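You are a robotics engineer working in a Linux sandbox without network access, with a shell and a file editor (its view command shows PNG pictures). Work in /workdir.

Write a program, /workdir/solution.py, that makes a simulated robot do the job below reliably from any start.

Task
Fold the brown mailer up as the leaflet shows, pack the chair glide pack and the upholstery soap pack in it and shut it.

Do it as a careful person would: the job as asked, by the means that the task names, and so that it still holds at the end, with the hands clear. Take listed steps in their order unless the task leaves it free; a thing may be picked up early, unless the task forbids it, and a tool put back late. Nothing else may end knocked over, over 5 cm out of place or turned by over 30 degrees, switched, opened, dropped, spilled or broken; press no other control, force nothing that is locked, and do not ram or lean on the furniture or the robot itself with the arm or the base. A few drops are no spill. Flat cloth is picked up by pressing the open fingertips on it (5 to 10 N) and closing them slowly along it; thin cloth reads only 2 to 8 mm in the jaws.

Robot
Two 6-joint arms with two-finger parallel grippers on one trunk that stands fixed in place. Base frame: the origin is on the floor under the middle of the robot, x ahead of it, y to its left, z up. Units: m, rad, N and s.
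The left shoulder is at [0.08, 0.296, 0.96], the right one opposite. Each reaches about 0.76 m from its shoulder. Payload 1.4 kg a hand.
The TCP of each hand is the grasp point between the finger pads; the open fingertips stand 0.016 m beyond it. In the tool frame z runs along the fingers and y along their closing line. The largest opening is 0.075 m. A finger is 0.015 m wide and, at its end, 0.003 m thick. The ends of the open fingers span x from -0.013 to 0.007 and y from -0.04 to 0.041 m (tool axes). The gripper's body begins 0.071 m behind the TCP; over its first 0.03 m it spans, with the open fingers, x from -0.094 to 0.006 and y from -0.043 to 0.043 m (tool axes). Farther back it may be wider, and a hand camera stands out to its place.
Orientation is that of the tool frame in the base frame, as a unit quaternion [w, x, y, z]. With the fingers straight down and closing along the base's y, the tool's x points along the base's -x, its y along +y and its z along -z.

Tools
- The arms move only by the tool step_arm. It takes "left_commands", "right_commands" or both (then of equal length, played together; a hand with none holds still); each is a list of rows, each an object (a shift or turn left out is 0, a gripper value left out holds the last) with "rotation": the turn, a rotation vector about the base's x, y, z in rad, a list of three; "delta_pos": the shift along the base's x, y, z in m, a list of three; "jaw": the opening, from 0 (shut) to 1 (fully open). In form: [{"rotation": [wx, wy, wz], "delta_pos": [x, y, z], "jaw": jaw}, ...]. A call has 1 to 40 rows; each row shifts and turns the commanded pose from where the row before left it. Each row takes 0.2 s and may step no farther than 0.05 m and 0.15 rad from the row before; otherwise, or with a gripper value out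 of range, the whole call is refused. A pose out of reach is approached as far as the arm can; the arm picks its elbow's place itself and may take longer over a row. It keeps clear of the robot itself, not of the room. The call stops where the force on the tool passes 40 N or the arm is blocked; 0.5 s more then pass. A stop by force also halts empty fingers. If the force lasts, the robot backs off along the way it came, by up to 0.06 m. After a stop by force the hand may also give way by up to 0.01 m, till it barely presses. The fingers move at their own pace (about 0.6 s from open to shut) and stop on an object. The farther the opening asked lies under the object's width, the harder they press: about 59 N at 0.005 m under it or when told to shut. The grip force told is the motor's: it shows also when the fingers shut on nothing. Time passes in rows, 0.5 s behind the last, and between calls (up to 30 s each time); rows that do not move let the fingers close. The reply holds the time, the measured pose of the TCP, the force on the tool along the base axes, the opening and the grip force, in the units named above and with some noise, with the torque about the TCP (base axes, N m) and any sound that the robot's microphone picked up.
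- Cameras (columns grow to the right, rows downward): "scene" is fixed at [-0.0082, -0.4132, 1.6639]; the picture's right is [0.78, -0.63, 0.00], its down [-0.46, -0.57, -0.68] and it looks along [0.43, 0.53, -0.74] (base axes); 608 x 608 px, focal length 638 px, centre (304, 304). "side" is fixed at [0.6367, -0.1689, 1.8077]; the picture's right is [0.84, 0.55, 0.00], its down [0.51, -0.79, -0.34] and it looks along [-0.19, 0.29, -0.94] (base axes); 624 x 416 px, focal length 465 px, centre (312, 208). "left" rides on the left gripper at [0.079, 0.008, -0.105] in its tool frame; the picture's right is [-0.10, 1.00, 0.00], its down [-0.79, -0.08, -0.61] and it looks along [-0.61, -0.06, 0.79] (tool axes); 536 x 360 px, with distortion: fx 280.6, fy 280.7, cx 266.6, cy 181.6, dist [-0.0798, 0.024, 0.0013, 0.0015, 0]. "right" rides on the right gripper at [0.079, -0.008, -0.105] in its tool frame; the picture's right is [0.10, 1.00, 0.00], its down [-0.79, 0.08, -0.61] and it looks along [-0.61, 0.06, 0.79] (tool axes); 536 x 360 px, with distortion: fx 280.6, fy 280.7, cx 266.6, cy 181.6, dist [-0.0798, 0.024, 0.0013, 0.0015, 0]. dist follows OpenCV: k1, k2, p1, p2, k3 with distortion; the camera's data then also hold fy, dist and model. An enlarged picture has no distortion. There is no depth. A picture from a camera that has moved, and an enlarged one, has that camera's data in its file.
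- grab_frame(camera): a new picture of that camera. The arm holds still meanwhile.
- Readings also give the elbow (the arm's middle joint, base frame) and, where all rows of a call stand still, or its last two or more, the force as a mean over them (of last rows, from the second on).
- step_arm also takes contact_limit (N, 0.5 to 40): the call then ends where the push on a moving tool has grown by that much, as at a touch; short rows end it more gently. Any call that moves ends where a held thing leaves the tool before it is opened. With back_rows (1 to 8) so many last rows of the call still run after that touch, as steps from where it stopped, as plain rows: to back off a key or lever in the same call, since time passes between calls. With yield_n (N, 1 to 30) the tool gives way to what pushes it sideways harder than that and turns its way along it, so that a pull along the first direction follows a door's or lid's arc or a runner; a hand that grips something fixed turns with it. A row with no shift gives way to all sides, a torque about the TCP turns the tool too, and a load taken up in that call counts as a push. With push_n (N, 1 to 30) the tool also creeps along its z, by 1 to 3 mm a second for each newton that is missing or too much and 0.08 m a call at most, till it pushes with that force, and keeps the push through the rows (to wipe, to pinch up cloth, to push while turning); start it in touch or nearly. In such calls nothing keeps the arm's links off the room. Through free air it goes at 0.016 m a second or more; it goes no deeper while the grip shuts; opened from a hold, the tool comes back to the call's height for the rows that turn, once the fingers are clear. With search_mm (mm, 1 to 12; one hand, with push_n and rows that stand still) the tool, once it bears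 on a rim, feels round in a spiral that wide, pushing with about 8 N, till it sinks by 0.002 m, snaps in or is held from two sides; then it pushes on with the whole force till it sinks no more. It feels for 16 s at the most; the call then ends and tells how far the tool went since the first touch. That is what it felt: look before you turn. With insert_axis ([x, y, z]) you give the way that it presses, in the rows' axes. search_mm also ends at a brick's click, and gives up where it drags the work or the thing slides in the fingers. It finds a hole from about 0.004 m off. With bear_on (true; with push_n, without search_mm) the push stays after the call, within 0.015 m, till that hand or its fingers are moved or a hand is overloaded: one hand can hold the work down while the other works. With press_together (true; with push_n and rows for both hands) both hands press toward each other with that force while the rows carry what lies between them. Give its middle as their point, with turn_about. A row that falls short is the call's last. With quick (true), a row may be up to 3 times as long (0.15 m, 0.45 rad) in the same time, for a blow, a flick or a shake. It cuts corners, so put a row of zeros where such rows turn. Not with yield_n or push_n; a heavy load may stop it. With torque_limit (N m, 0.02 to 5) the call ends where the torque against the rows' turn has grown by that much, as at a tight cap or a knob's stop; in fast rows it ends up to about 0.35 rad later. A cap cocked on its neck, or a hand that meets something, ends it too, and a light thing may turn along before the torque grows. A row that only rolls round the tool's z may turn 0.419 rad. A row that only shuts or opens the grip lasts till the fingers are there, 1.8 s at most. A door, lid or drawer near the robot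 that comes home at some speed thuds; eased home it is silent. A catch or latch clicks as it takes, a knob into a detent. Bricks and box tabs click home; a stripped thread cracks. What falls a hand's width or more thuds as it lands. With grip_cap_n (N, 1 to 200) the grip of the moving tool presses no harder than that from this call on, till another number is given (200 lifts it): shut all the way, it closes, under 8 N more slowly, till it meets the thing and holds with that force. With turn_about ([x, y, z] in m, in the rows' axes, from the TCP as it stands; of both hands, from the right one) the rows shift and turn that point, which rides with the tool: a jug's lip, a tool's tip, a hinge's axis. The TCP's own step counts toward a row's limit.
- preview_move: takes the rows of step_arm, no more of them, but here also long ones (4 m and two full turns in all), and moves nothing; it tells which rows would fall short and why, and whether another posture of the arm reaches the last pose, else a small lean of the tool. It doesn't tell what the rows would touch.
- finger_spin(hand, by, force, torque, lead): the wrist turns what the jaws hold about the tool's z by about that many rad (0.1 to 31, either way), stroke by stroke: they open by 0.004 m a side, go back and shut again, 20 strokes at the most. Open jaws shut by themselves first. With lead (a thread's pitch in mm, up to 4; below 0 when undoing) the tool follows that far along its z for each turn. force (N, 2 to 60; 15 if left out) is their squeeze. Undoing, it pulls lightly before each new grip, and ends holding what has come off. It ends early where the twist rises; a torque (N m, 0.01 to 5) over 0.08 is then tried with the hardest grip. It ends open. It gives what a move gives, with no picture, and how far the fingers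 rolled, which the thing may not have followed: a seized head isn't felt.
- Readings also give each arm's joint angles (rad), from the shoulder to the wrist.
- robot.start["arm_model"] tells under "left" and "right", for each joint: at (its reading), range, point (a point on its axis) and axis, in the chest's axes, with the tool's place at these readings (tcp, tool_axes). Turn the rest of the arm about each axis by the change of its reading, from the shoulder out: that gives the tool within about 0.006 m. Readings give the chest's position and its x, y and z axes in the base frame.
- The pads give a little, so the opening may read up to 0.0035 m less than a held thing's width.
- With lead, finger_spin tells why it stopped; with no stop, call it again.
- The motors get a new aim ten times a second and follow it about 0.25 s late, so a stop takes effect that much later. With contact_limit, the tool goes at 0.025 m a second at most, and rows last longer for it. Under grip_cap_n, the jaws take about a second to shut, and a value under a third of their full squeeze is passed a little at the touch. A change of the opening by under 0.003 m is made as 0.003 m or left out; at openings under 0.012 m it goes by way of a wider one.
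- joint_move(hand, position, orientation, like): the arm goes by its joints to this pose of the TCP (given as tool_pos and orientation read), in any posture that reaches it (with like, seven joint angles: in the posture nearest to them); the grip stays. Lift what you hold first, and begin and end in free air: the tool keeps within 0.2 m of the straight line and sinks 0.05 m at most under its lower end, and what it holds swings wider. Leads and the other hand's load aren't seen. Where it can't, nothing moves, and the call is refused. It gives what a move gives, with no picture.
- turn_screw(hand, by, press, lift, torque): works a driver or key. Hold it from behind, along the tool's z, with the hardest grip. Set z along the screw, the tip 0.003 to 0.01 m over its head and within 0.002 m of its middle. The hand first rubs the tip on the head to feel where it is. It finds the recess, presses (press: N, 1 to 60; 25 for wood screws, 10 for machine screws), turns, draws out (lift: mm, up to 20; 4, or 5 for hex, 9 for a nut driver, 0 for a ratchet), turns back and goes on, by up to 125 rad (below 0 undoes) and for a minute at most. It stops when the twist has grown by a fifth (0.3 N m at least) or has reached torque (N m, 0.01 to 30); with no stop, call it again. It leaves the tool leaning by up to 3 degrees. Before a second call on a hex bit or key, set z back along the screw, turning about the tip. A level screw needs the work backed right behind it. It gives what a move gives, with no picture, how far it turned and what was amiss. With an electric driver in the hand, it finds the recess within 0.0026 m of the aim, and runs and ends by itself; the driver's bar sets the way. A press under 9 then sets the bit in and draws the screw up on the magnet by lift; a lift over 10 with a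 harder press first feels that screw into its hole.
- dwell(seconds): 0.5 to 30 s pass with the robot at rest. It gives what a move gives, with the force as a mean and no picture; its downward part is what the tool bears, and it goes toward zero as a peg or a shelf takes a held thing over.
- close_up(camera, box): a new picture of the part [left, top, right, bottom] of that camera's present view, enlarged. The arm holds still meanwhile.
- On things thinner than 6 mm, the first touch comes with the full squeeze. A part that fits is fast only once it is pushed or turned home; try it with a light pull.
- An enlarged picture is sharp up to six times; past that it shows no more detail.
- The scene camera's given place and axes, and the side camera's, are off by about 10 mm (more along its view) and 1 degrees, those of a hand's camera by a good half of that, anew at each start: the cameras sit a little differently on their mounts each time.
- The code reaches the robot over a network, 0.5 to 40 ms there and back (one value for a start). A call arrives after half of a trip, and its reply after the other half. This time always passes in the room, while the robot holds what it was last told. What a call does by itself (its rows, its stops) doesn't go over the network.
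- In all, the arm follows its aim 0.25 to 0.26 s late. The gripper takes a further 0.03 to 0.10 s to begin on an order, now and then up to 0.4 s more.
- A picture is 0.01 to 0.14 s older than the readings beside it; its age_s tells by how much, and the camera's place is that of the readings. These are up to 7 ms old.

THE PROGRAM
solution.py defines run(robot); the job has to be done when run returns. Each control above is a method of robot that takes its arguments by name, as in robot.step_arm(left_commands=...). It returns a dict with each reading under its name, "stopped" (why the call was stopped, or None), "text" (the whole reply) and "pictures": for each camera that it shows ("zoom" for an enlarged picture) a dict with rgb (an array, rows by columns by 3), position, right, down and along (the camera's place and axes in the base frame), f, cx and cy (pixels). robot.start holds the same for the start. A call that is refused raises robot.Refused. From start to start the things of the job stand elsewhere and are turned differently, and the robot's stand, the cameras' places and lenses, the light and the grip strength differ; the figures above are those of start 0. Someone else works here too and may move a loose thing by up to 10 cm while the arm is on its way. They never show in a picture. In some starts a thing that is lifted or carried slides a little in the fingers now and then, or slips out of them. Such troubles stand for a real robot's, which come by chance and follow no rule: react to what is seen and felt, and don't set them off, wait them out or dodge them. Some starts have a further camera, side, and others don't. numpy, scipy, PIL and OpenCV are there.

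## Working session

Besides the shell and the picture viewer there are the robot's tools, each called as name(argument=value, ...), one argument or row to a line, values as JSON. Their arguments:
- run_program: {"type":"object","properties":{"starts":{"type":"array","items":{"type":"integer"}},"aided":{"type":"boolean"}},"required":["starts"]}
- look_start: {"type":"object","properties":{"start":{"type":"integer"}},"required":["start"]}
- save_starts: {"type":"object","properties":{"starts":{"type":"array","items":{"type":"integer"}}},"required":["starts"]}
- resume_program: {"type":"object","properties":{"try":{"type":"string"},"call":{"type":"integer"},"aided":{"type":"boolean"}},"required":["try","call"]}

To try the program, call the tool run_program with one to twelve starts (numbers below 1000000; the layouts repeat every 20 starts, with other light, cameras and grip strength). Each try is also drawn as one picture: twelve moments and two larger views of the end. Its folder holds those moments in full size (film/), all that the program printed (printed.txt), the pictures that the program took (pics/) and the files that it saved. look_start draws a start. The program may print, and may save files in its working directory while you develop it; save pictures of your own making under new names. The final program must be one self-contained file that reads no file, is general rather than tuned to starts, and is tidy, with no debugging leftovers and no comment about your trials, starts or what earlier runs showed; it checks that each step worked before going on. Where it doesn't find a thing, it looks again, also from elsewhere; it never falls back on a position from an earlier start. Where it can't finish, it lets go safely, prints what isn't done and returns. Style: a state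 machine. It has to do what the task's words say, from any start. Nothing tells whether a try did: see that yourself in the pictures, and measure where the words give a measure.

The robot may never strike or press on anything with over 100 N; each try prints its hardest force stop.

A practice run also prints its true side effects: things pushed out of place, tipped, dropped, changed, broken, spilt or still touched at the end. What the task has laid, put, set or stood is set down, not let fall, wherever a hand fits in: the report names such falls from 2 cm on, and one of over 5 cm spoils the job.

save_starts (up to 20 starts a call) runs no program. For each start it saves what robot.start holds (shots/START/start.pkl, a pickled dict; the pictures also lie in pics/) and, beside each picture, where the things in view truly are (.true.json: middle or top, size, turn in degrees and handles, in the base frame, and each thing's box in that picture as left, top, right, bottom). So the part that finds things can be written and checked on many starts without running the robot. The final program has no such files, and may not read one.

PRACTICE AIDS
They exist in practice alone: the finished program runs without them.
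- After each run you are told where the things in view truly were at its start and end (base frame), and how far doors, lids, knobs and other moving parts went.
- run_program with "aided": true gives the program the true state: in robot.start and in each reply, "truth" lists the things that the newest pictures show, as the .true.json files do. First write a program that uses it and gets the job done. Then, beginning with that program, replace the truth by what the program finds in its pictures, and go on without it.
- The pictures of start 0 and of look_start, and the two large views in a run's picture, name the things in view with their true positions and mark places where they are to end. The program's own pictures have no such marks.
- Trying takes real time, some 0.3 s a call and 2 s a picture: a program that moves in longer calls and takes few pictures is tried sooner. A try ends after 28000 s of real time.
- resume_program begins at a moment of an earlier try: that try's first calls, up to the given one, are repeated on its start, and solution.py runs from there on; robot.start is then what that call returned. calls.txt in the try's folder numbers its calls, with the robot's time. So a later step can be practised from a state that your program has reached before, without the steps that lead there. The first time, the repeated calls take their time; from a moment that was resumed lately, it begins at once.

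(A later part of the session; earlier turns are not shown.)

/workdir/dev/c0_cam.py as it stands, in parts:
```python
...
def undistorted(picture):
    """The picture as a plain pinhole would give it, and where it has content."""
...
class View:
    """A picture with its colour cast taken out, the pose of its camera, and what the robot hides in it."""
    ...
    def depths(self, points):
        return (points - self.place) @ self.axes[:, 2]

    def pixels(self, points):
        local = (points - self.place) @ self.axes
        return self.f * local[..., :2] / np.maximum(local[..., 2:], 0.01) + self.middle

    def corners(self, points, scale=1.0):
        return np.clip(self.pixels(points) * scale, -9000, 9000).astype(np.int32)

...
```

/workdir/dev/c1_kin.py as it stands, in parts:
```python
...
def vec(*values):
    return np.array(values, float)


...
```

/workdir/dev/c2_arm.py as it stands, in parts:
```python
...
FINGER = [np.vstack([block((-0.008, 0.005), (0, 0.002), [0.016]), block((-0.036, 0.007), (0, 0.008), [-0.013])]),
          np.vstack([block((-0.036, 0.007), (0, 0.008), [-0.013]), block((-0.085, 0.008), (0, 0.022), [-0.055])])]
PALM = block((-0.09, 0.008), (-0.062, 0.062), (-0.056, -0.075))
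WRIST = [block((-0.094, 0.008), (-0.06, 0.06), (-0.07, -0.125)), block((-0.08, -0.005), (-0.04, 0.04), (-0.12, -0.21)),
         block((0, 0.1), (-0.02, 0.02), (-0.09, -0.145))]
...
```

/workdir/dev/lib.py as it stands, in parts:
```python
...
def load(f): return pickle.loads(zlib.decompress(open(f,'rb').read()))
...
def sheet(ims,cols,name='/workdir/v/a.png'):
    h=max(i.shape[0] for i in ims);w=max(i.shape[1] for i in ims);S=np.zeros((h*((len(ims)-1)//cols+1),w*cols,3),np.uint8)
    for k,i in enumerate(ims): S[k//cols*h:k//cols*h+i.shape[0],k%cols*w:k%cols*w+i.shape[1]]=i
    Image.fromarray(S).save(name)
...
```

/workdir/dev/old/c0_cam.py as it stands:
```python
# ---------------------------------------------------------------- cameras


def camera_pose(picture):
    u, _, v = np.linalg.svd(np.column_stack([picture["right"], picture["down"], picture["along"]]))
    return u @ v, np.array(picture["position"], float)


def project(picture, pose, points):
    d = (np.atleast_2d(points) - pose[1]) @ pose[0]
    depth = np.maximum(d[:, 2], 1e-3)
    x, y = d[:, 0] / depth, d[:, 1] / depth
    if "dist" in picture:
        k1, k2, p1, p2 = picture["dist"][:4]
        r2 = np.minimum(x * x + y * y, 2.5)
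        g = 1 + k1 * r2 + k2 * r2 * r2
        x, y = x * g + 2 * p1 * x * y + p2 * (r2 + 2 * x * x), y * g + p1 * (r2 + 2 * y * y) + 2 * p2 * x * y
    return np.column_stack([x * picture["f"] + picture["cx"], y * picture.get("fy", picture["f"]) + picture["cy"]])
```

```bash
cd /workdir/dev; cat lib.py opt.py t.py x1.py dr.sh; cat dry.py; cat old/x_geo.py
```

```text
import sys,pickle,os,glob,json,zlib,time,numpy as np
from PIL import Image
exec(compile(''.join(open('/workdir/dev/'+f).read() for f in('c1_kin.py','c0_cam.py','c2_arm.py','c3_box.py','c4_see.py','c5_pack.py','c6_hands.py','c7_job.py')),'all','exec'))
np.set_printoptions(precision=3,suppress=True,linewidth=200)
def mk(c,v): o=c.__new__(c);o.__dict__.update(v);return o
def load(f): return pickle.loads(zlib.decompress(open(f,'rb').read()))
def draw(view,raw,boxes,scale=1.5):
    im=np.clip(undistorted(raw)[0]*1.3,0,255).astype(np.uint8);im[view.free<.5]//=2
    im=cv2.resize(im,None,fx=scale,fy=scale,interpolation=cv2.INTER_CUBIC)
    for b,c in zip(boxes,((255,0,0),(0,255,0),(0,128,255))):
        if b is None: continue
        e=Edges(view,b);off,found=e.seek(np.full(len(e.pixels),3.0))
        for p,o,f,out in zip(e.pixels,off,found,e.outer): cv2.circle(im,tuple(int(x) for x in p*scale),1,c if f and abs(o)<2 or c==(255,0,0) else (255,255,0) if out else (255,0,255),-1)
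    return im
def sheet(ims,cols,name='/workdir/v/a.png'):
    h=max(i.shape[0] for i in ims);w=max(i.shape[1] for i in ims);S=np.zeros((h*((len(ims)-1)//cols+1),w*cols,3),np.uint8)
    for k,i in enumerate(ims): S[k//cols*h:k//cols*h+i.shape[0],k%cols*w:k%cols*w+i.shape[1]]=i
    Image.fromarray(S).save(name)
def picview(d,arms=None):
    p=json.load(open(d+'.json'));p['rgb']=np.array(Image.open(d+'.png'))[...,:3];A,t=camera_pose(p);parts_=[]
    h=d.split('_')[-1]
    if h in('left','right'):
        arm=Arm(h,pickle.load(open('/workdir/shots/10/start.pkl','rb')));T=A@arm.mount[0].T;P=t-T@arm.mount[1]
        parts_=[P+c@T.T for c in [part*(1,s,1) for part in FINGER for s in(1,-1)]+[PALM]]
    v=View(p,(A,t),parts_);v.pic=p;return v
import sys;_a=sys.argv;sys.argv=['x','0','0']
exec(open('dry.py').read());Arm.joints_for=_jf;sys.argv=_a
m=Mock(10);job=Dry(m);job.box=Mailer(vec(0,0,.74),np.eye(3));hand_pts(job.arms[LEFT],job.arms[LEFT].q,0)
def cloud(tip,tool,jaw=0):
    p=tip-tool@TIP;f=np.vstack([(_G['f']+[0,jaw/2000,0])*[1,s,1] for s in(1,-1)]);return p+np.vstack([f,_G['b']])@tool.T
def sdist(box,P,name):
    return panel_dist(box,P,name)
exec(open('opt.py').read())
s=LEFT;name='left back ear'
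for B,act in((80,None),):
  box=Mailer(vec(.425,.1,.74),rot_z(-HALF_PI)).bent({'back':B,'front':90,'left top':45,'left inner':17});job.box=box;job.hold_front=lambda s:0;job.check=lambda *a:0
  def po(s,name,pose,*a):
    for angle in(-4,0,7,14,21,28,35,42,50,57,65,80,100,130,160):
        an,u,v,tool=pose(angle);b=box.bent(an);tip,_=touching(b,name,u,v,tool,8*(angle<0));P=cloud(tip,tool)
        print('  ',angle,nums(box.local(tip)),[round(panel_dist(b,P,n)) for n in('left wing','lid','left inner','left front ear','front')])
  job.push_over=po;job.fold_ear(LEFT,BACK_END)
def experiment(j):
    j.state='find';b=Mailer(vec(.36,.0,.74),rot_z(-HALF_PI))
    j.fly(j.path(LEFT).swing(b.at(-190,0,110),b.hand(-35,0,-90)))
    for spin,jaw in((0,0),(45,0),(90,0),(90,75),(-45,0),(-90,0),(0,75)):
        j.fly(j.path(RIGHT).grip(jaw).travel(b.at(0,0 if spin else -30,50),b.hand(0,0,spin)).wait(3));v=j.view('left');a=j.arms[RIGHT]
        j.keep(dict(raw=v.raw,pose=a.pose_at(a.measured,a.way),w=a.width),'hand')
#!/bin/bash
# dr.sh first last layouts...
export OMP_NUM_THREADS=1; cd /workdir/dev; a=$1; b=$2; shift 2; L=("$@"); h=$(( (${#L[@]}+1)/2 ))
python3 dry.py $a $b ${L[@]:0:$h} > /tmp/d1.txt 2>&1 & python3 dry.py $a $b ${L[@]:$h} > /tmp/d2.txt 2>&1; wait; cat /tmp/d1.txt /tmp/d2.txt | grep -v "^Trace\|^Unfin"
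import sys,pickle,os,traceback,numpy as np
exec(compile(open('/workdir/solution.py').read(),'solution.py','exec'));DRY=True
src=open('/workdir/dev/old/x_geo.py').read();FING=FINGER;exec(src[:src.index('def panel_dist')].replace("_box(.06,.1,.024,-.095,-.135)","_box(.063,.097,.018,-.092,-.128)"))
LAY=pickle.load(open('/workdir/dev/layouts.pkl','rb'))
for k,m in zip(range(20,24),((.382,.294),(.52,.294),(.534,.098),(.534,.22))):
    l=LAY[0];d=vec(*m,.74)-l['mat'];LAY[k]=dict(C=l['C']+d,yaw=l['yaw'],mat=l['mat']+d,packs={n:dict(p,centre=p['centre']+d*[.3,1,0]) for n,p in l['packs'].items()}) if isinstance(LAY,dict) else None
def panel_dist(box,P,name):
    A,t=box.frame(name);Q=(P-t)@A*1e3;a=PANELS[name][3];Q=Q[np.abs(Q[:,2])<30]
    if not len(Q): return 99
    d=np.roll(a,-1,0)-a;w=Q[:,None,:2]-a;s=np.clip((w*d).sum(2)/(d*d).sum(1),0,1);e=np.linalg.norm(w-s[...,None]*d,axis=2).min(1)
    cr=((a[:,1]>Q[:,None,1])!=((a+d)[:,1]>Q[:,None,1]))&(w[...,0]<d[:,0]*w[...,1]/(d[:,1]+1e-12));e[cr.sum(1)%2==1]=0
    return np.hypot(e,np.maximum(np.abs(Q[:,2]-1.5)-1.5,0)).min()
def clearance(job,st,moving,free):
    H={h:hand_pts(job.arms[h],*st[h]) for h in st};o={};D=job.true_mat-[.534,.146,.74]
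    l,r=H[LEFT],H[RIGHT];A=np.vstack(l[:2])[::2];B=np.vstack(r[:2])[::2];tb=cKDTree(B);q=lambda t,P:t.query(P,distance_upper_bound=.11)[0].min()
    o['hands']=1e3*min(q(tb,A),q(cKDTree(r[1]),l[1])-.015,q(tb,l[2])-.04,q(cKDTree(r[2]),A)-.04,q(cKDTree(r[2]),l[2])-.08)
    for s in moving:
        f,b,k,shaft=H[s];h=NAME[s][0];P=np.vstack([f,b]);qq=st[s][0]
        o[h+':table']=1e3*(b[:,2].min()-.74);
        o[h+':plate']=1e3*np.hypot(np.maximum(P[:,0]-.17,0),np.maximum(np.abs(P[:,2]-.87)-.02,0)).min()
        cyl=lambda P:np.hypot(np.maximum(np.linalg.norm((P-D)[:,:2]-[.55,.455],axis=1)-np.where(P[:,2]<.83,.034,.022),0),np.maximum(P[:,2]-.923,0)).min()
        o[h+':roller']=1e3*cyl(P);o[h+':armroller']=1e3*(cyl(k)-.04);Q=P-D
        o[h+':tray']=1e3*np.linalg.norm(np.maximum(np.abs(Q-[.435,-.235,.752])-[.108,.108,.013],0),axis=1).min()+8
        Z=Q[(Q[:,1]>-.05)&(Q[:,2]<1.02)];o[h+':leaflet']=1e3*(((Z-[.75,0,.74])@[-.87,0,.5]).min(initial=1))
        for p in job.packs:
            t=job.lay['packs'][p.name]
            if not p.packed and not job.state.startswith('pack'): o[h+':pack']=min(o.get(h+':pack',99),8+1e3*np.linalg.norm(np.maximum(np.abs((P-t['centre'])@rot_z(rad(t['yaw'])))-p.size/2,0),axis=1).min())
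        if free and job.box is not None and job.holding.get(LEFT)!='flap':
            for n in PANELS: o[h+'~'+n]=panel_dist(job.box,P,n)+6
    return o
import inspect
BAD={}
_jf=Arm.joints_for
def jf(a,tip,tool):
    q=_jf(a,tip,tool);fr=sys._getframe(1)
    if fr.f_code.co_name not in('line','swing'): return q
    m=300*joint_margin(q);what='J%d'%(1+np.minimum(np.minimum(q-Q_LOW,Q_HIGH-q),[9,9,(q[2]-.4)/2,9,9,9]).argmin()) if q is not None else 'far'
    d=0
    while q is None or q[2]<.4: d+=.005;q=_jf(a,tip+d*unit(arm_root(a.hand)-tip),tool);m=-d*1e3;what='far'
    if m<15:
        while fr.f_code.co_name in('line','swing','travel','swivel','come_to','backed_out','pinch','tilt','<genexpr>','follow'): fr=fr.f_back
        k=f'[{job.i}]{fr.f_code.co_name[:6]}:{fr.f_lineno}:{a.hand[0]}{what}';BAD[k]=min(BAD.get(k,99),m)
    return np.clip(q,Q_LOW,Q_HIGH)
Arm.joints_for=jf
class Mock:
    class Refused(Exception): pass
    def __init__(s,n): s.start=pickle.load(open(f'/workdir/shots/{n%20}/start.pkl','rb'));s.t=0
    def __getattr__(s,n):
        def f(**k):
            s.t+=.5+.2*len(k.get('left_commands',k.get('right_commands',[])))+k.get('seconds',0);r={'stopped':None,'heard':'click'}
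            for a in s.job.arms.values():
                q=a.q;h=a.hand;r[h+'_joint angles']=[q[0],q[1],0,*q[2:]];r[h+'_gripper_width']=max(a.jaw*.075,s.job.w);r[h+'_tool_pos']=[0,0,0];r[h+'_orientation']=[1,0,0,0]
            return r
        return f
class Dry(Job):
    w=.002;free=False
    def enter(s,state,i):
        if i>=LAST: raise Halt
        s.state=state.name;s.i=i;s.w=.002
    def find(s):
        s.found=True
        s.fly(*(s.path(h).grip(0).travel(*s.standby(h)) for h in s.arms));s.box=Mailer(s.lay['C'],rot_z(rad(s.lay['yaw'])));s.mat=s.true_mat;s.sight_blank(3)
    def sight_blank(s,n):
        for h in s.arms:
            for p in s.viewpoints(h,n): s.fly(s.path(h).travel(*p))
            s.fly(s.path(h).travel(*s.standby(h)))
    def view(s,c): return None
    def measure(s,v,moved,fixed): return s.box.bent({'back':66}) if 'left back ear' in moved else s.box
    def pinch(s,h,*a): s.w=.008 if a[4]=='side wall' else .002;super().pinch(h,*a)
    def pick(s,p):
        t=s.lay['packs'][p.name];s.w=p.size[1]
        def loc(*a): p.centre,p.axes=vec(*t['centre']),rot_z(rad(t['yaw']));return True
        p.locate=loc;p.guesses=lambda *a:[s.box.centre];l=super().pick(p);s.W.setdefault(s.i,{})['lean']=-l if l>36 else 99;return l
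    def fly(s,*p,**k): s.free=True;super().fly(*p,**k);s.free=False
    def go(s,*paths,**k):
        st={h:(a.q,a.jaw) for h,a in s.arms.items()};n=max(len(p.rows) for p in paths);side={a:h for h,a in s.arms.items()};W=s.W.setdefault(s.i,{})
        for j in list(range(1,n,3))+[n-1] if s.i>=FIRST else():
            for p in paths:
                if p.rows: st[side[p.arm]]=p.rows[min(j,len(p.rows)-1)][:2]
            for key,v in clearance(s,st,[side[p.arm] for p in paths],s.free).items(): W[key]=min(W.get(key,1e9),v)
        super().go(*paths,**k)
    def recover(s): traceback.print_exc(limit=-3);raise Halt
FIRST,LAST=int(sys.argv[1]),int(sys.argv[2])
for n in map(int,sys.argv[3:]):
    m=Mock(n);job=Dry(m);m.job=job;job.lay=LAY[n];job.W={};job.true_mat=job.lay['mat']
    try: work(job,make_states(job))
    except Halt: pass
    print(n,job.true_mat[:2],round(m.t),'s',' '.join(f'[{i}] '+' '.join(f'{k}={v:.0f}' for k,v in W.items() if v<12) for i,W in job.W.items() if min(W.values(),default=99)<12),'\n     ',' '.join(f'{k}={v:.0f}' for k,v in BAD.items()),flush=True);BAD.clear()
# ---- clearance checks (dev only)
from scipy.spatial import ConvexHull,cKDTree
def _hull_pts(V,step):
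    V=np.array(V,float);h=ConvexHull(V);P=[]
    for a,b,c in V[h.simplices]:
        n=int(max(np.linalg.norm(a-b),np.linalg.norm(a-c),np.linalg.norm(b-c))/step)+1
        P+=[a+(b-a)*i/n+(c-a)*j/n for i in range(n+1) for j in range(n+1-i)]
    P=np.array(P);_,k=np.unique((P/(step*.7)).round(),axis=0,return_index=True);return np.vstack([P[k],V])
def _box(x0,x1,y,z0,z1,step=.012): return _hull_pts([(a,b,c) for a in(x0,x1) for b in(-y,y) for c in(z0,z1)],step)
_G={}
def hand_pts(arm,q,jaw):
    if not _G:
        _G['f']=np.vstack([_hull_pts(F,.005) for F in FING])
        _G['b']=np.vstack([_box(-.094,.006,.043,-.071,-.1),_box(-.085,.0,.06,-.1,-.125),_box(-.078,-.01,.035,-.125,-.2),_box(.06,.1,.024,-.095,-.135),_box(0,.07,.015,-.12,-.14)])
    p,T=arm.pose_at(q);f=np.vstack([(_G['f']+[0,jaw*.0375,0])*[1,s,1] for s in(1,-1)])
    pts=chain(arm.hand,q)[0];links=np.vstack([np.linspace(pts[i],pts[i+1],10) for i in(1,2,3)])
    return p+f@T.T,p+_G['b']@T.T,links,f[:,2]<0.016-.02
def panel_dist(x,P,ang,name):
    A,t=panel_frame(name,ang);Q=(((P-x.C)@x.M)*1e3-t)@A;poly=PANELS[name][3]
    a=poly;d=np.roll(poly,-1,0)-a;w=Q[:,None,:2]-a;s=np.clip((w*d).sum(2)/(d*d).sum(1),0,1);e=np.linalg.norm(w-s[...,None]*d,axis=2).min(1)
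    cr=((a[:,1]>Q[:,None,1])!=((a+d)[:,1]>Q[:,None,1]))&(w[...,0]<d[:,0]*w[...,1]/(d[:,1]+1e-12));e[cr.sum(1)%2==1]=0
    return np.hypot(e,np.maximum(np.abs(Q[:,2]-1.5)-1.5,0)).min()
def clearance(x,st,ang=None):
    "st: {hand:(q,jaw)} -> dict of clearances in mm"
    H={h:hand_pts(x.arms[h],*st[h]) for h in st};o={}
    l,r=H['left'],H['right'];A=np.vstack(l[:2]);B=np.vstack(r[:2]);tb=cKDTree(B)
    o['hands']=1e3*min(tb.query(A)[0].min(),cKDTree(r[1]).query(l[1])[0].min()-.02,tb.query(l[2])[0].min()-.04,cKDTree(r[2]).query(A)[0].min()-.04,cKDTree(r[2]).query(l[2])[0].min()-.08)
    for h,(f,b,k,shaft) in H.items():
        o[h[0]+':table']=1e3*(b[:,2].min()-.74);P=np.vstack([f,b]);o[h[0]+':joint']=300*joint_margin(st[h][0])
        o[h[0]+':plate']=1e3*np.hypot(np.maximum(P[:,0]-.17,0),np.maximum(np.abs(P[:,2]-.87)-.02,0)).min()
        D=getattr(x,'shift',vec(0,0,0));cyl=lambda P:np.hypot(np.maximum(np.linalg.norm((P-D)[:,:2]-[.55,.455],axis=1)-.034,0),np.maximum(P[:,2]-.923,0)).min()
        o[h[0]+':roller']=1e3*min(cyl(P),cyl(k)-.04);Q=P-D
        o[h[0]+':tray']=1e3*np.linalg.norm(np.maximum(np.abs(Q-[.435,-.235,.752])-[.108,.108,.013],0),axis=1).min()+8
        o[h[0]+':leaflet']=1e3*(((Q-[.75,0,.74])@[-.87,0,.5]).min())
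        for n in PANELS if ang else():
            o[h[0]+'b:'+n]=panel_dist(x,b,ang,n);o[h[0]+'f:'+n]=panel_dist(x,f[shaft],ang,n)+8
    return o
def check(x,paths,ang=None,lim=14):
    st={h:(a.q,a.jaw) for h,a in x.arms.items()};w={};n=max(len(p.rows) for p in paths)
    for k in list(range(0,n,3))+[n-1]:
        for p in paths:
            if p.rows: st[p.arm.hand]=p.rows[min(k,len(p.rows)-1)][:2]
        for key,v in clearance(x,st,ang).items(): w[key]=min(w.get(key,1e9),v)
    idle=[h[0]+'f:' for h in st if not any(p.arm.hand==h for p in paths)]+['rf:front','lf:front']*0
    return ' '.join(f'{k}={v:.0f}' for k,v in w.items() if v<lim and k[:3] not in idle)
```

```bash
cd /workdir/dev; cat c0_cam.py c4_see.py c5_pack.py
```

```text
# ---------------------------------------------------------------- pictures


def camera_pose(picture):
    u, _, v = np.linalg.svd(np.column_stack([picture["right"], picture["down"], picture["along"]]))
    return u @ v, np.array(picture["position"], float)


def undistorted(picture):
    """The picture as a plain pinhole would give it, and where it has content."""
    rgb = np.asarray(picture["rgb"], np.float32)
    if picture.get("dist") is None:
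        return rgb, np.ones(rgb.shape[:2], bool)
    f, cx, cy = picture["f"], picture["cx"] - 0.5, picture["cy"] - 0.5
    lens = np.array([[f, 0, cx], [0, picture.get("fy", f), cy], [0, 0, 1]])
    plain = np.array([[f, 0, cx], [0, f, cy], [0, 0, 1]])
    maps = cv2.initUndistortRectifyMap(lens, vec(*picture["dist"]), None, plain, rgb.shape[1::-1], cv2.CV_32FC1)
    content = cv2.remap(np.ones(rgb.shape[:2], np.float32), *maps, cv2.INTER_LINEAR) > 0.99
    return cv2.remap(rgb, *maps, cv2.INTER_LINEAR, borderMode=cv2.BORDER_REPLICATE), content


def blurred(image, width):
    return cv2.GaussianBlur(np.asarray(image, np.float32), (0, 0), width)


class View:
    """A picture with its colour cast taken out, the pose of its camera, and what the robot hides in it."""

    def __init__(self, picture, pose, robot_parts=()):
        self.axes, self.place = pose
        self.f, self.middle = picture["f"], vec(picture["cx"], picture["cy"])
        rgb, content = undistorted(picture)
        logs = np.log(blurred(rgb, 1.2) + 4)
        cast = logs - logs[..., 2:]
        plain = np.abs(cast[..., 0] - np.percentile(cast[..., 0], 25)) < 0.08
        white = np.median(cast[plain], axis=0)
        rgb, cast = rgb / np.exp(white), cast - white
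        self.warm, self.green = cast[..., 0], cast[..., 1]
        card = (self.warm > 0.25) & (self.green > 0.35 * self.warm) & (self.green < 0.85 * self.warm)
        self.card = blurred(card & (self.warm < 1.1), 1.0)
        self.tint = blurred(rgb[..., 0] - rgb[..., 2], 0.8)
        self.light = blurred(rgb[..., 0] * 0.5 + rgb[..., 1] * 0.5, 0.7) + 4
        hidden = np.zeros(content.shape, np.uint8)
        for part in robot_parts:
            part = part[self.depths(part) > 0.015]
            if len(part) > 2:
                cv2.fillConvexPoly(hidden, cv2.convexHull(self.corners(part)), 1)
        self.free = (content & (cv2.dilate(hidden, np.ones((13, 13))) == 0)).astype(np.float32)

    def depths(self, points):
        return (points - self.place) @ self.axes[:, 2]

    def pixels(self, points):
        local = (points - self.place) @ self.axes
        return self.f * local[..., :2] / np.maximum(local[..., 2:], 0.01) + self.middle

    def corners(self, points, scale=1.0):
        return np.clip(self.pixels(points) * scale, -9000, 9000).astype(np.int32)

    def rays(self, pixels):
        """The ways from the camera through the pixels, each one metre deep."""
        flat = (pixels - self.middle) / self.f
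        return flat @ self.axes[:, :2].T + self.axes[:, 2]

    def evidence(self, mask):
        """In half size: 1 where the mask holds, -1 where it does not, 0 where the robot is in the way."""
        return cv2.resize((2 * mask - 1) * self.free, None, fx=0.5, fy=0.5, interpolation=cv2.INTER_AREA)

    def overlap(self, evidence, polygons):
        drawn = np.zeros(evidence.shape, np.uint8)
        for polygon in polygons:
            cv2.fillPoly(drawn, [self.corners(polygon, 4.0) - 4], 1, shift=3)
        return float(evidence[drawn > 0].sum())


def sample(image, pixels):
    return map_coordinates(image, [pixels[..., 1] - 0.5, pixels[..., 0] - 0.5], order=1)


def climb(score, start, steps, halvings):
    """Change one value at a time, in ever smaller steps, while the score grows."""
    values, best = vec(*start), score(vec(*start))
    for scale in 0.5 ** np.arange(halvings):
        for _ in range(10):
            before = best
            for step in np.vstack([np.diag(steps), -np.diag(steps)]) * scale:
                got = score(values + step)
                if got > best:
                    values, best = values + step, got
            if best == before:
                break
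    return values, best


# ------------------------------------------------------- finding the mailer

PLAN_STEP = 0.004
PLAN = np.stack(np.meshgrid(np.arange(-0.05, 0.95, PLAN_STEP), np.arange(-0.45, 0.8, PLAN_STEP), indexing="ij"), -1)
MAT_SIZE = vec(0.42, 0.49)
STENCIL_ORIGIN = vec(230, 125)


def make_rim():
    """Points along every panel's outline, with the way out of the panel and the panel's number."""
    rim = []
    for number, name in enumerate(PANELS):
        outline = PANELS[name][3]
        if cv2.contourArea(outline.astype(np.float32), True) < 0:
            outline = outline[::-1]
        for loop in [outline] + (list(np.array(SLOTS)) if name == "base" else []):
            for a, b in zip(loop, np.roll(loop, -1, 0)):
                count = int(np.linalg.norm(b - a) / 4)
                out = unit(b - a)[::-1] * (1, -1)
                rim += [(*(a + (b - a) * (k + 0.5) / count), *out, number) for k in range(count)]
    rim = np.array(rim)
    return rim[:, :2], rim[:, 2:4], rim[:, 4].astype(int)


def make_stencil():
    """The flat blank drawn at a millimetre a pixel, each panel with its number."""
    stencil = np.full((420, 460), -1, np.int32)
    for number, panel in enumerate(PANELS.values()):
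        cv2.fillPoly(stencil, [np.round(panel[3] + STENCIL_ORIGIN).astype(np.int32)], number)
    for slot in SLOTS:
        cv2.fillPoly(stencil, [np.round(slot + STENCIL_ORIGIN).astype(np.int32)], -1)
    return stencil


def carried_by(crease, name):
    return name is not None and (name == crease or carried_by(crease, PANELS[name][0]))


RIM, RIM_OUT, RIM_PANEL = make_rim()
STENCIL = make_stencil()
OUTLINE = np.array([(*point, 0) for point, out in zip(RIM, RIM_OUT)
                    if STENCIL[tuple(np.round(point + 3 * out + STENCIL_ORIGIN).astype(int)[::-1].clip(0, (419, 459)))] < 0])
CARRIES = np.array([[carried_by(crease, name) for crease in CREASES] for name in PANELS])


def from_above(view, image, height):
    """The image as it lies on a level plane."""
    points = np.dstack([PLAN, np.full(PLAN.shape[:2], height)])
    return sample(image * view.free, view.pixels(points)) * (view.depths(points) > 0.05)


def find_blank(view, height):
    """The flat blank that best fits the brown in this view."""
    brown = from_above(view, 2 * view.card - 1, height).astype(np.float32)
    best = -np.inf, None
    for yaw in rad(np.arange(0, 360, 6)):
        shape = np.zeros((161, 161), np.float32)
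        for polygon in Mailer(np.zeros(3), rot_z(yaw)).polygons():
            cv2.fillPoly(shape, [np.round(polygon[:, 1::-1] / PLAN_STEP + 80).astype(np.int32)], 1)
        fit = cv2.filter2D(brown, -1, shape / shape.sum(), borderType=cv2.BORDER_CONSTANT)
        if fit.max() > best[0]:
            best = fit.max(), Mailer(vec(*PLAN.reshape(-1, 2)[fit.argmax()], height), rot_z(yaw))
    return best[1]


def find_mat(views, blank):
    """The middle of the dark mat on which the blank lies."""
    votes = np.zeros(PLAN.shape[:2], np.float32)
    for view in views:
        card = view.light[(view.card > 0.9) & (view.free > 0)]
        if len(card) > 500:
            dark = np.clip((0.7 - view.light / np.median(card)) * 5, -1, 1)
            votes += from_above(view, dark * (view.card < 0.05), blank.centre[2])
    x, y = np.meshgrid(*[np.arange(-75, 76) * PLAN_STEP] * 2, indexing="ij")
    beyond = np.maximum(np.abs(x) - MAT_SIZE[0] / 2, np.abs(y) - MAT_SIZE[1] / 2)
    border = -np.sign(beyond) * (np.abs(beyond) < 0.03) * (x > -MAT_SIZE[0] / 2)
    score = cv2.filter2D(np.tanh(votes), -1, border.astype(np.float32), borderType=cv2.BORDER_CONSTANT)
    score[(np.abs(PLAN - blank.centre[:2]) > MAT_SIZE / 2).any(-1)] = -np.inf
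    return vec(*PLAN.reshape(-1, 2)[score.argmax()], blank.centre[2])


def card_depths(view, frames, pixels, own):
    """How far away each pixel's ray first meets a panel other than its own."""
    rays = view.rays(pixels)
    nearest = np.full(len(rays), np.inf)
    for number, (axes, origin) in enumerate(frames):
        eye, ways = (view.place - origin) @ axes, rays @ axes
        depth = np.clip((THICK / 2000 - eye[2]) / (ways[:, 2] + 1e-9), -5, 5)
        spots = np.clip((eye[:2] + ways[:, :2] * depth[:, None]) * 1000 + STENCIL_ORIGIN + 0.5, 0, (459, 419))
        hit = (STENCIL[spots[:, 1].astype(int), spots[:, 0].astype(int)] == number) & (depth > 0) & (own != number)
        nearest[hit] = np.minimum(nearest[hit], depth[hit])
    return nearest


class Edges:
    """The edges of the mailer that a view should show: against the room, or against other card."""

    def __init__(self, view, box, panels=np.ones(len(PANELS), bool)):
        frames = [box.frame(name) for name in PANELS]
        rim, rim_out, panel = (part[panels[RIM_PANEL]] for part in (RIM, RIM_OUT, RIM_PANEL))
        axes = np.array([frame[0] for frame in frames])[panel]
        origins = np.array([frame[1] for frame in frames])[panel]
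        facing = ((view.place - origins) * axes[..., 2]).sum(1)
        points = origins + np.einsum("nij,nj->ni", axes, np.c_[rim, THICK * (facing > 0)]) / 1000
        out = np.einsum("nij,nj->ni", axes[..., :2], rim_out)
        pixels, depth = view.pixels(points), view.depths(points)
        along = view.pixels(points + 1e-4 * np.cross(out, axes[..., 2])) - pixels
        normals = along[:, ::-1] * (1, -1) / (np.linalg.norm(along, axis=1)[:, None] + 1e-12)
        normals *= np.sign(((view.pixels(points + 1e-4 * out) - pixels) * normals).sum(1))[:, None]
        behind = card_depths(view, frames, pixels + 3 * normals, panel)
        before = card_depths(view, frames, pixels - 2 * normals, panel)
        keep = (np.abs(facing) > 0.12 * depth) & (depth > 0.04) & (sample(view.free, pixels) > 0.99)
        keep &= (behind > depth + 0.015) & (before > depth - 0.004)
        self.view, self.points, self.pixels, self.normals = view, points[keep], pixels[keep], normals[keep]
        self.panel, self.outer = panel[keep], np.isinf(behind[keep])

        # How far each edge moves across itself in the picture when its point moves in the room.
        aside = (self.normals * (self.pixels - view.middle)).sum(1)[:, None]
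        pull = (view.f * self.normals @ view.axes[:, :2].T - aside * view.axes[:, 2]) / depth[keep, None]
        hinges = [(np.cross(frames[n][0] @ PANELS[name][2], frames[n][0][:, 2]),
                   frames[n][1] + frames[n][0] @ PANELS[name][1] / 1000) for n, name in enumerate(PANELS) if n]
        by_crease = np.array([np.cross(self.points - point, pull) @ axis for axis, point in hinges]).T
        self.by_box = np.c_[pull, np.cross(self.points - box.centre, pull), rad(by_crease) * CARRIES[self.panel]]
        self.by_camera = -np.cross(self.points - view.place, pull)

    def seek(self, reach):
        """The offset to the best edge in the picture within reach of each point, and whether there is one."""
        view, rows = self.view, np.arange(len(self.pixels))
        steps = np.arange(-np.ceil(reach.max(initial=2)) - 1.5, np.ceil(reach.max(initial=2)) + 1.6, 0.5)
        line = self.pixels[:, None] + steps[:, None] * self.normals[:, None]
        card, tint, light, free = (sample(image, line) for image in (view.card, view.tint, view.light, view.free))

        def drop(profile):
            return profile[:, :-4] - profile[:, 4:]

        outer = np.where(reach[:, None] > 3.5, drop(card) / 0.2, drop(tint) / 4)
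        inner = np.abs(drop(np.log(light + 1))) / 0.05 * (np.minimum(card[:, :-4], card[:, 4:]) > 0.3)
        strength = np.where(self.outer[:, None], outer, inner) * (np.minimum(free[:, :-4], free[:, 4:]) > 0.99)
        steps = steps[2:-2]
        near = np.exp(-0.5 * (steps / reach[:, None]) ** 2) * (np.abs(steps) <= reach[:, None])
        best = np.clip((strength * near ** (reach[:, None] > 3.5) * (near > 0)).argmax(1), 1, len(steps) - 2)
        for _ in range(2):
            best = np.clip(best + np.sign(strength[rows, best + 1] - strength[rows, best - 1]).astype(int)
                           * (np.maximum(strength[rows, best + 1], strength[rows, best - 1]) > strength[rows, best]),
                           1, len(steps) - 2)
        a, b, c = (strength[rows, best + k] for k in (-1, 0, 1))
        found = (b > 1) & (b >= a) & (b >= c) & (a != 0) & (c != 0)
        return steps[best] + 0.25 * np.clip((a - c) / (a - 2 * b + c - 1e-9), -2, 2), found


def fit_edges(box, views, doubts, camera_doubt):
    """Bring the mailer's edges onto those in the views; each column of doubts is a way in which it may be off."""
    size = len(doubts)
    prior = block_diag(doubts, camera_doubt * np.eye(3 * len(views)))
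    total = np.zeros(prior.shape[1])
    for shrink in (1, 0.7, 0.5, 0.3, 0.2, 0.1, 0.05, 0, 0):
        slopes, offsets, weights, scales = [], [], [], []
        for n, view in enumerate(views):
            edges = Edges(view, box)
            slope = np.zeros((len(edges.pixels), len(prior)))
            slope[:, :size], slope[:, size + 3 * n:size + 3 * n + 3] = edges.by_box, edges.by_camera
            slopes.append(slope @ prior)
            reach = np.clip(2 * shrink * np.linalg.norm(slopes[-1], axis=1), 2.5, 30)
            offset, found = edges.seek(reach)
            offsets.append(offset)
            weights.append(found * np.where(edges.outer, 1.0, 0.4 * (reach < 12)))
            scales.append(reach / 4)
        slope, offset, weight, scale = (np.concatenate(part) for part in (slopes, offsets, weights, scales))
        step = np.zeros(len(total))
        for _ in range(5):
            trust = 0.15 * weight / (scale ** 2 + (offset - slope @ step) ** 2)
            step = np.linalg.solve(slope.T @ (slope * trust[:, None]) + np.eye(len(total)),
                                   slope.T @ (trust * offset) - total)
        total += step
        step = prior @ step
        box = box.moved(step[:3], step[3:6])
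        box = box.bent({name: box.angles[name] + change for name, change in zip(CREASES, step[6:])})
        for n, view in enumerate(views):
            view.axes = turn(step[size + 3 * n:size + 3 * n + 3]) @ view.axes
    return box


def edge_support(box, views):
    """How many of the outer edge points lie on an edge in the views, and how many there are."""
    met = count = 0
    for view in views:
        edges = Edges(view, box)
        offset, found = edges.seek(np.full(len(edges.pixels), 3.0))
        met += (found & (np.abs(offset) < 2) & edges.outer).sum()
        count += edges.outer.sum()
    return met, count


def brown_score(views):
    """A function that tells how well a mailer covers the brown in the views."""
    evidence = [view.evidence(view.card) for view in views]

    def score(box):
        polygons = box.polygons()
        return sum(view.overlap(seen, polygons) for view, seen in zip(views, evidence))

    return score


def fit_outline(box, score, loose, reach):
    """Slide the mailer and bend its loose creases till it covers the brown."""
    def changed(values):
        bends = {name: box.angles[name] + change for name, change in zip(loose, values[3:])}
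        return box.moved(vec(*values[:2], 0), EZ * values[2]).bent(bends)

    steps = np.r_[reach, reach, 5 * reach, np.full(len(loose), 12)]
    return changed(climb(lambda values: score(changed(values)) - 30 * np.log1p((values / steps) ** 2).sum(),
                         0 * steps, steps, 3)[0])


def blank_in_view(blank, view):
    """The flat blank as this one view places it, or None."""
    blank = fit_outline(blank, brown_score([view]), [], 0.024)
    doubts = np.eye(6 + len(CREASES), 6) * np.repeat([0.012, 0.06], 3)
    blank = fit_edges(fit_edges(blank, [view], doubts, 0), [view], doubts, 0)
    met, count = edge_support(blank, [view])
    return blank if met > max(100, 0.7 * count) else None


def best_angle(box, views, score, name):
    """The angle of one crease that agrees best with the brown and with the edges in the views."""
    carried = CARRIES[:, CREASES.index(name)]

    def agreement(angle):
        bent = box.bent({name: angle})
        total = score(bent) / 10 - 1.5 * np.log1p(((angle - box.angles[name]) / 10) ** 2)
        for view in views:
            edges = Edges(view, bent, carried)
            offset, found = edges.seek(np.full(len(edges.pixels), 3.0))
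            total += (found * np.exp(-(offset / 2.5) ** 2) - 0.4).sum()
        return total

    return max(box.angles[name] % 4 + np.arange(-4, 124, 4), key=agreement)


def doubts_about(fixed, scale):
    """The ways in which a mailer that is roughly in place may be off."""
    doubts = np.diag(np.r_[0.004 * scale, 0.004 * scale, 0.0005, 0.003, 0.003, 0.03 * scale,
                           [3.0 * scale * (name not in fixed) for name in CREASES]])
    for side in NAME.values():
        top, inner = (6 + CREASES.index(f"{side} {part}") for part in ("top", "inner"))
        doubts[[top, inner], inner] = vec(-5, 5) * doubts[inner, inner]
    return doubts


def fit_mailer(box, views, moved, fixed):
    """The mailer as the views show it, starting from what is expected, or None."""
    score, fits = brown_score(views), []
    free = [name for name in CREASES if name not in fixed and "inner" not in name]
    for loose, reach in (([name for name in free if name in moved or name == "back"], 0.006), (free, 0.024)):
        found = fit_edges(fit_outline(box, score, loose, reach), views, doubts_about(fixed, 1), 0.004)
        for name in moved:
            found = found.bent({name: best_angle(found, views, score, name)})
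        found = fit_edges(found, views, doubts_about(fixed, 0.6), 0.002)
        met, count = edge_support(found, views)
        fits.append((met / max(count, 60), Mailer(vec(*found.centre[:2], box.centre[2]), rot_z(found.yaw), found.angles)))
        if fits[-1][0] > 0.8:
            break
    support, found = max(fits, key=lambda fit: fit[0])
    return found if support > 0.62 else None


# -------------------------------------------------------- finding the packs


class Pack:
    """A pack: its size, its colour, and where it was last seen."""

    def __init__(self, name, size, colour):
        self.name, self.size, self.colour = name, vec(*size), colour
        self.centre, self.axes = None, None
        self.packed = False

    def mask(self, view):
        red = view.warm - view.green
        if self.colour == "red":
            shade = (red > 0.3) & (np.abs(view.green) < 0.6 * red)
        else:
            shade = (view.green < -0.25) & (red > 0.08) & (view.warm < 0.05)
        return cv2.morphologyEx(shade.astype(np.float32), cv2.MORPH_CLOSE, np.ones((5, 5)))

    def coloured_faces(self, view, centre, axes):
        """The faces that the camera sees; the white label on the top is left out."""
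        faces = []
        for normal in range(3):
            for sign in (1, -1):
                face = np.insert(np.array([[-1.0, -1], [1, -1], [1, 1], [-1, 1]]), normal, sign, axis=1)
                if (normal, sign) == (2, 1):
                    face[:, 1] = np.minimum(face[:, 1], 0.1)
                face = centre + (face * self.size / 2) @ axes.T
                if (view.place - face[0]) @ axes[:, normal] * sign > 0:
                    faces.append(face)
        return faces

    def guesses(self, views, height):
        """Where the largest patch of the pack's colour lies in each view."""
        for view in views:
            count, _, stats, middles = cv2.connectedComponentsWithStats((self.mask(view) * view.free).astype(np.uint8))
            for k in np.argsort(-stats[1:count, 4])[:2] + 1:
                ray = view.rays(middles[k] + 0.5)
                depth = (height + self.size[2] / 2 - view.place[2]) / min(ray[2], -0.05)
                if 2e-4 < stats[k, 4] * (depth / view.f) ** 2 < 0.012:
                    yield view.place + depth * ray

    def locate(self, views, height, allowed):
        """Find the pack lying at this height, at a place that is allowed; tell whether it was found."""
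        evidence = [view.evidence(self.mask(view)) for view in views]

        def pose(values):
            return vec(values[0], values[1], height + self.size[2] / 2), rot_z(values[2])

        def score(values, seen=evidence):
            return sum(view.overlap(image, self.coloured_faces(view, *pose(values)))
                       for view, image in zip(views, seen))

        fits = []
        for guess in filter(allowed, self.guesses(views, height)):
            rough = [climb(score, (*guess[:2], yaw), (0.008, 0.008, 0.2), 1) for yaw in rad(np.arange(0, 360, 45))]
            fits += [climb(score, values, (0.004, 0.004, 0.1), 4)
                     for values, _ in sorted(rough, key=lambda fit: -fit[1])[:3]]
        if not fits:
            return False
        values, best = max(fits, key=lambda fit: fit[1])
        self.fit = best / max(score(values, [np.abs(image) for image in evidence]), 40)
        if self.fit > 0.5:
            self.centre, self.axes = pose(values)
        return self.fit > 0.5
```

```bash
cd /workdir/dev; cp t.py t_ear.py; cat > t.py <<'E'
from lib import *
ims=[]
for f in sorted(glob.glob('/workdir/runs/069_start3/*.hand')):
    d=load(f);v=View(*d['raw']);p,T=d['pose'];w=d['w']
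    im=np.clip(undistorted(d['raw'][0])[0]*1.6,0,255).astype(np.uint8);S=3
    im=cv2.resize(im,None,fx=S,fy=S,interpolation=cv2.INTER_CUBIC)
    for part,c in [((x+(0,w/2,0))*(1,s,1),(255,0,0)) for x in FINGER for s in(1,-1)]+[(PALM,(0,255,0))]+[(x,(0,128,255)) for x in WRIST]:
        cv2.polylines(im,[cv2.convexHull(v.corners(p+part@T.T,S))],True,c,1)
    c=v.pixels(p+T@vec(-.02,0,-.07))*S;x0=int(np.clip(c[0]-330,0,im.shape[1]-660));y0=int(np.clip(c[1]-330,0,im.shape[0]-660))
    print(f,v.depths(p),T.T@(v.place-p))
    ims.append(im[y0:y0+660,x0:x0+660])
sheet(ims,3)
E
python3 t.py
```

```text
/workdir/runs/069_start3/028.hand 0.3409601300783945 [-0.034  0.324 -0.104]
/workdir/runs/069_start3/030.hand 0.34114626327082676 [-0.23   0.231 -0.103]
/workdir/runs/069_start3/032.hand 0.34392988132803254 [-0.327  0.001 -0.106]
/workdir/runs/069_start3/034.hand 0.3432939308378824 [-0.327  0.    -0.105]
/workdir/runs/069_start3/036.hand 0.3377780616192865 [ 0.224  0.229 -0.107]
```

View /workdir/v/a.png

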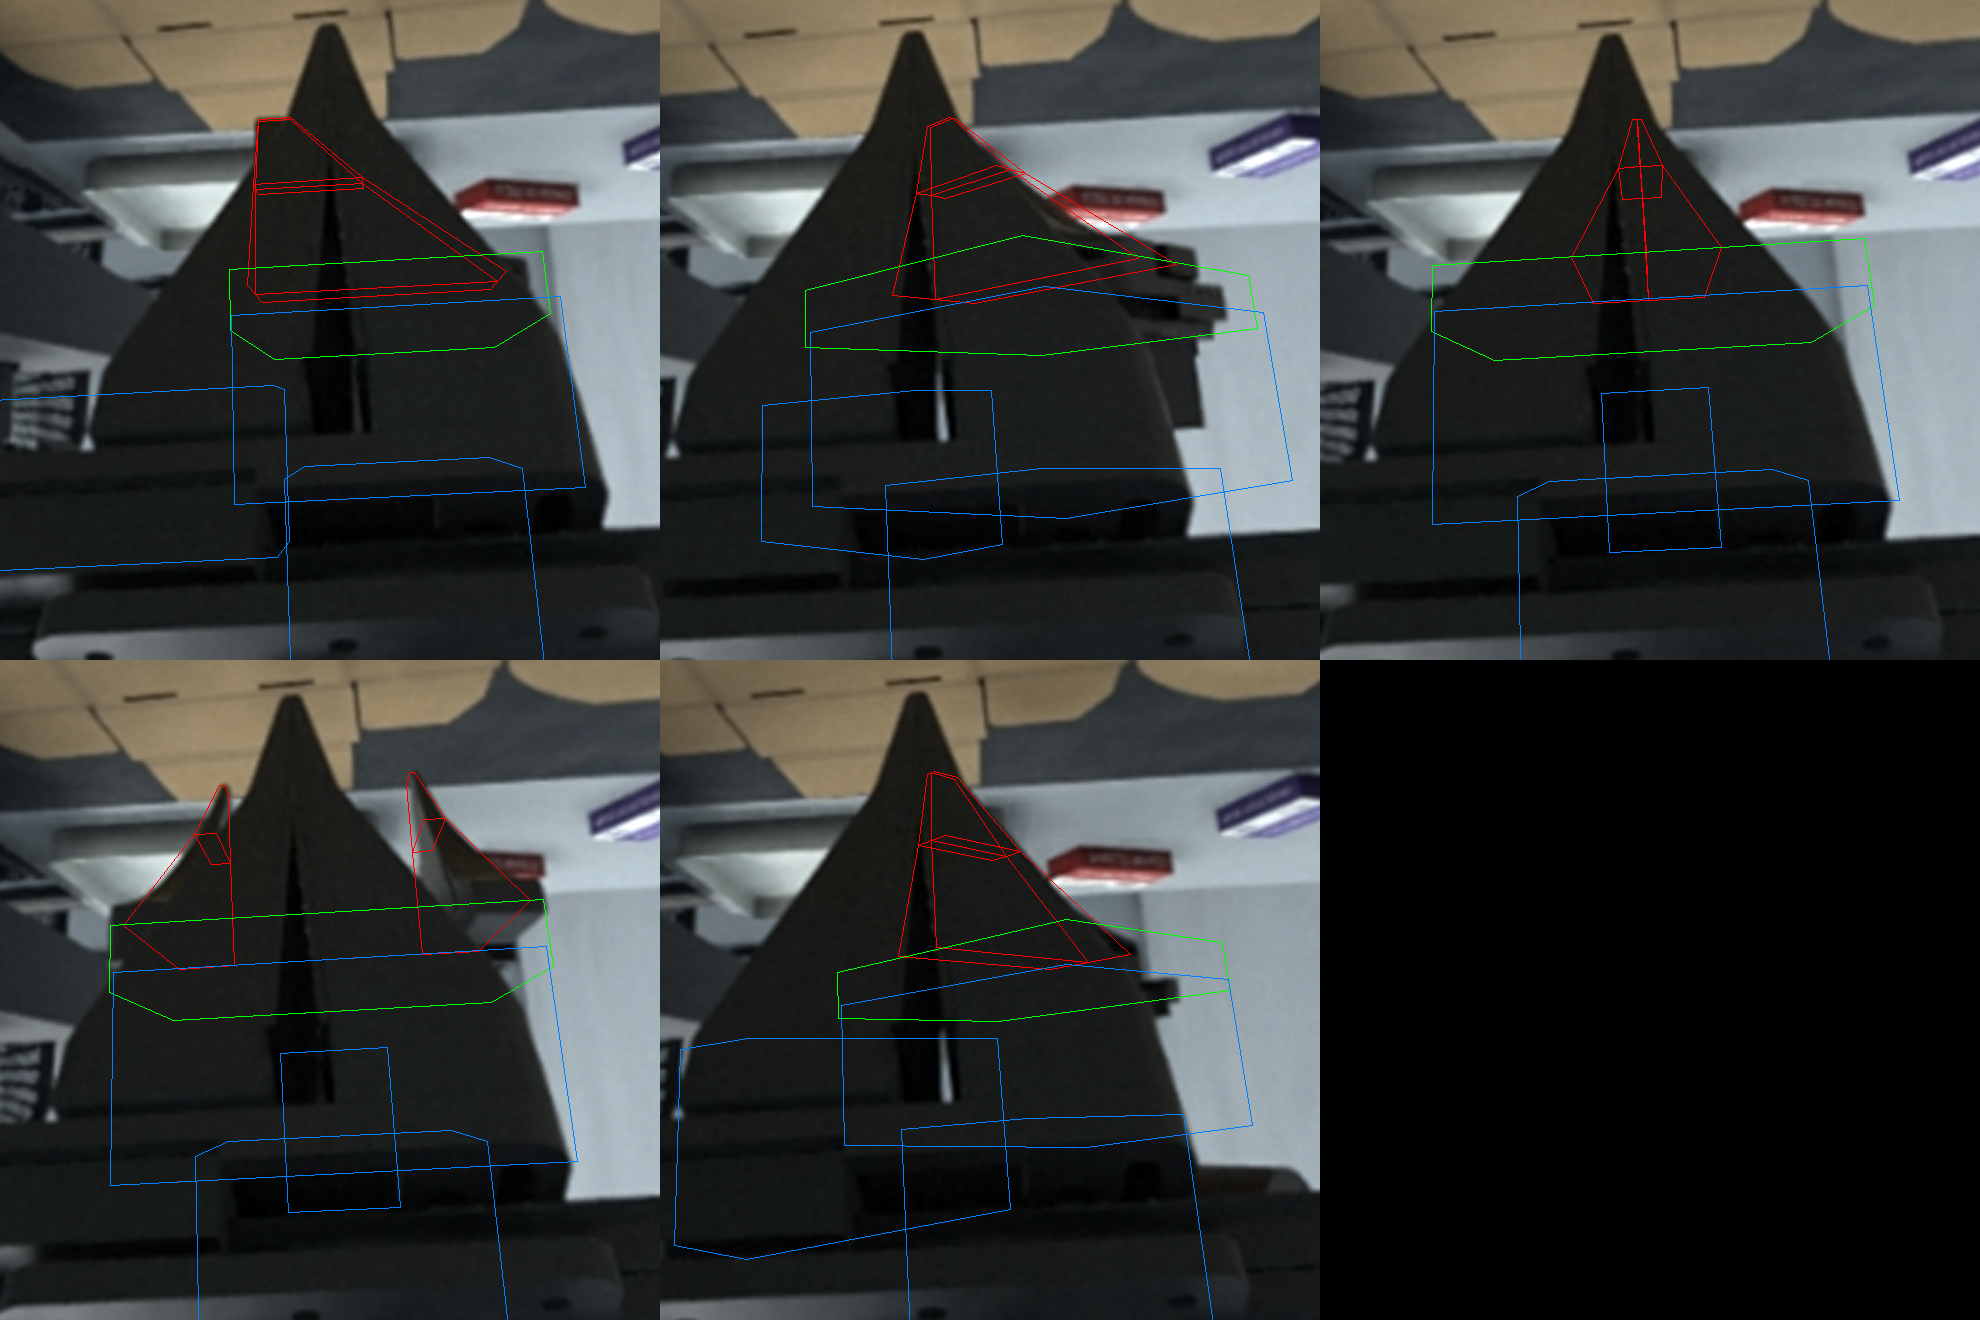

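```bash
cd /workdir/runs/069_start3; ls film pics | head -60; python3 -c "
from PIL import Image
import glob
print([ (f,Image.open(f).size) for f in sorted(glob.glob('film/*'))][-4:])"
```

```text
film:
00_0s.png
01_16s.png
02_40s.png
03_55s.png
04_69s.png
05_92s.png
06_108s.png
07_137s.png
08_163s.png
09_183s.png
10_222s.png
11_238s.png

pics:
101_left.json
101_left.png
103_left.json
103_left.png
105_left.json
105_left.png
107_left.json
107_left.png
110_left.json
110_left.png
[('film/08_163s.png', (640, 400)), ('film/09_183s.png', (640, 400)), ('film/10_222s.png', (640, 400)), ('film/11_238s.png', (640, 400))]
```

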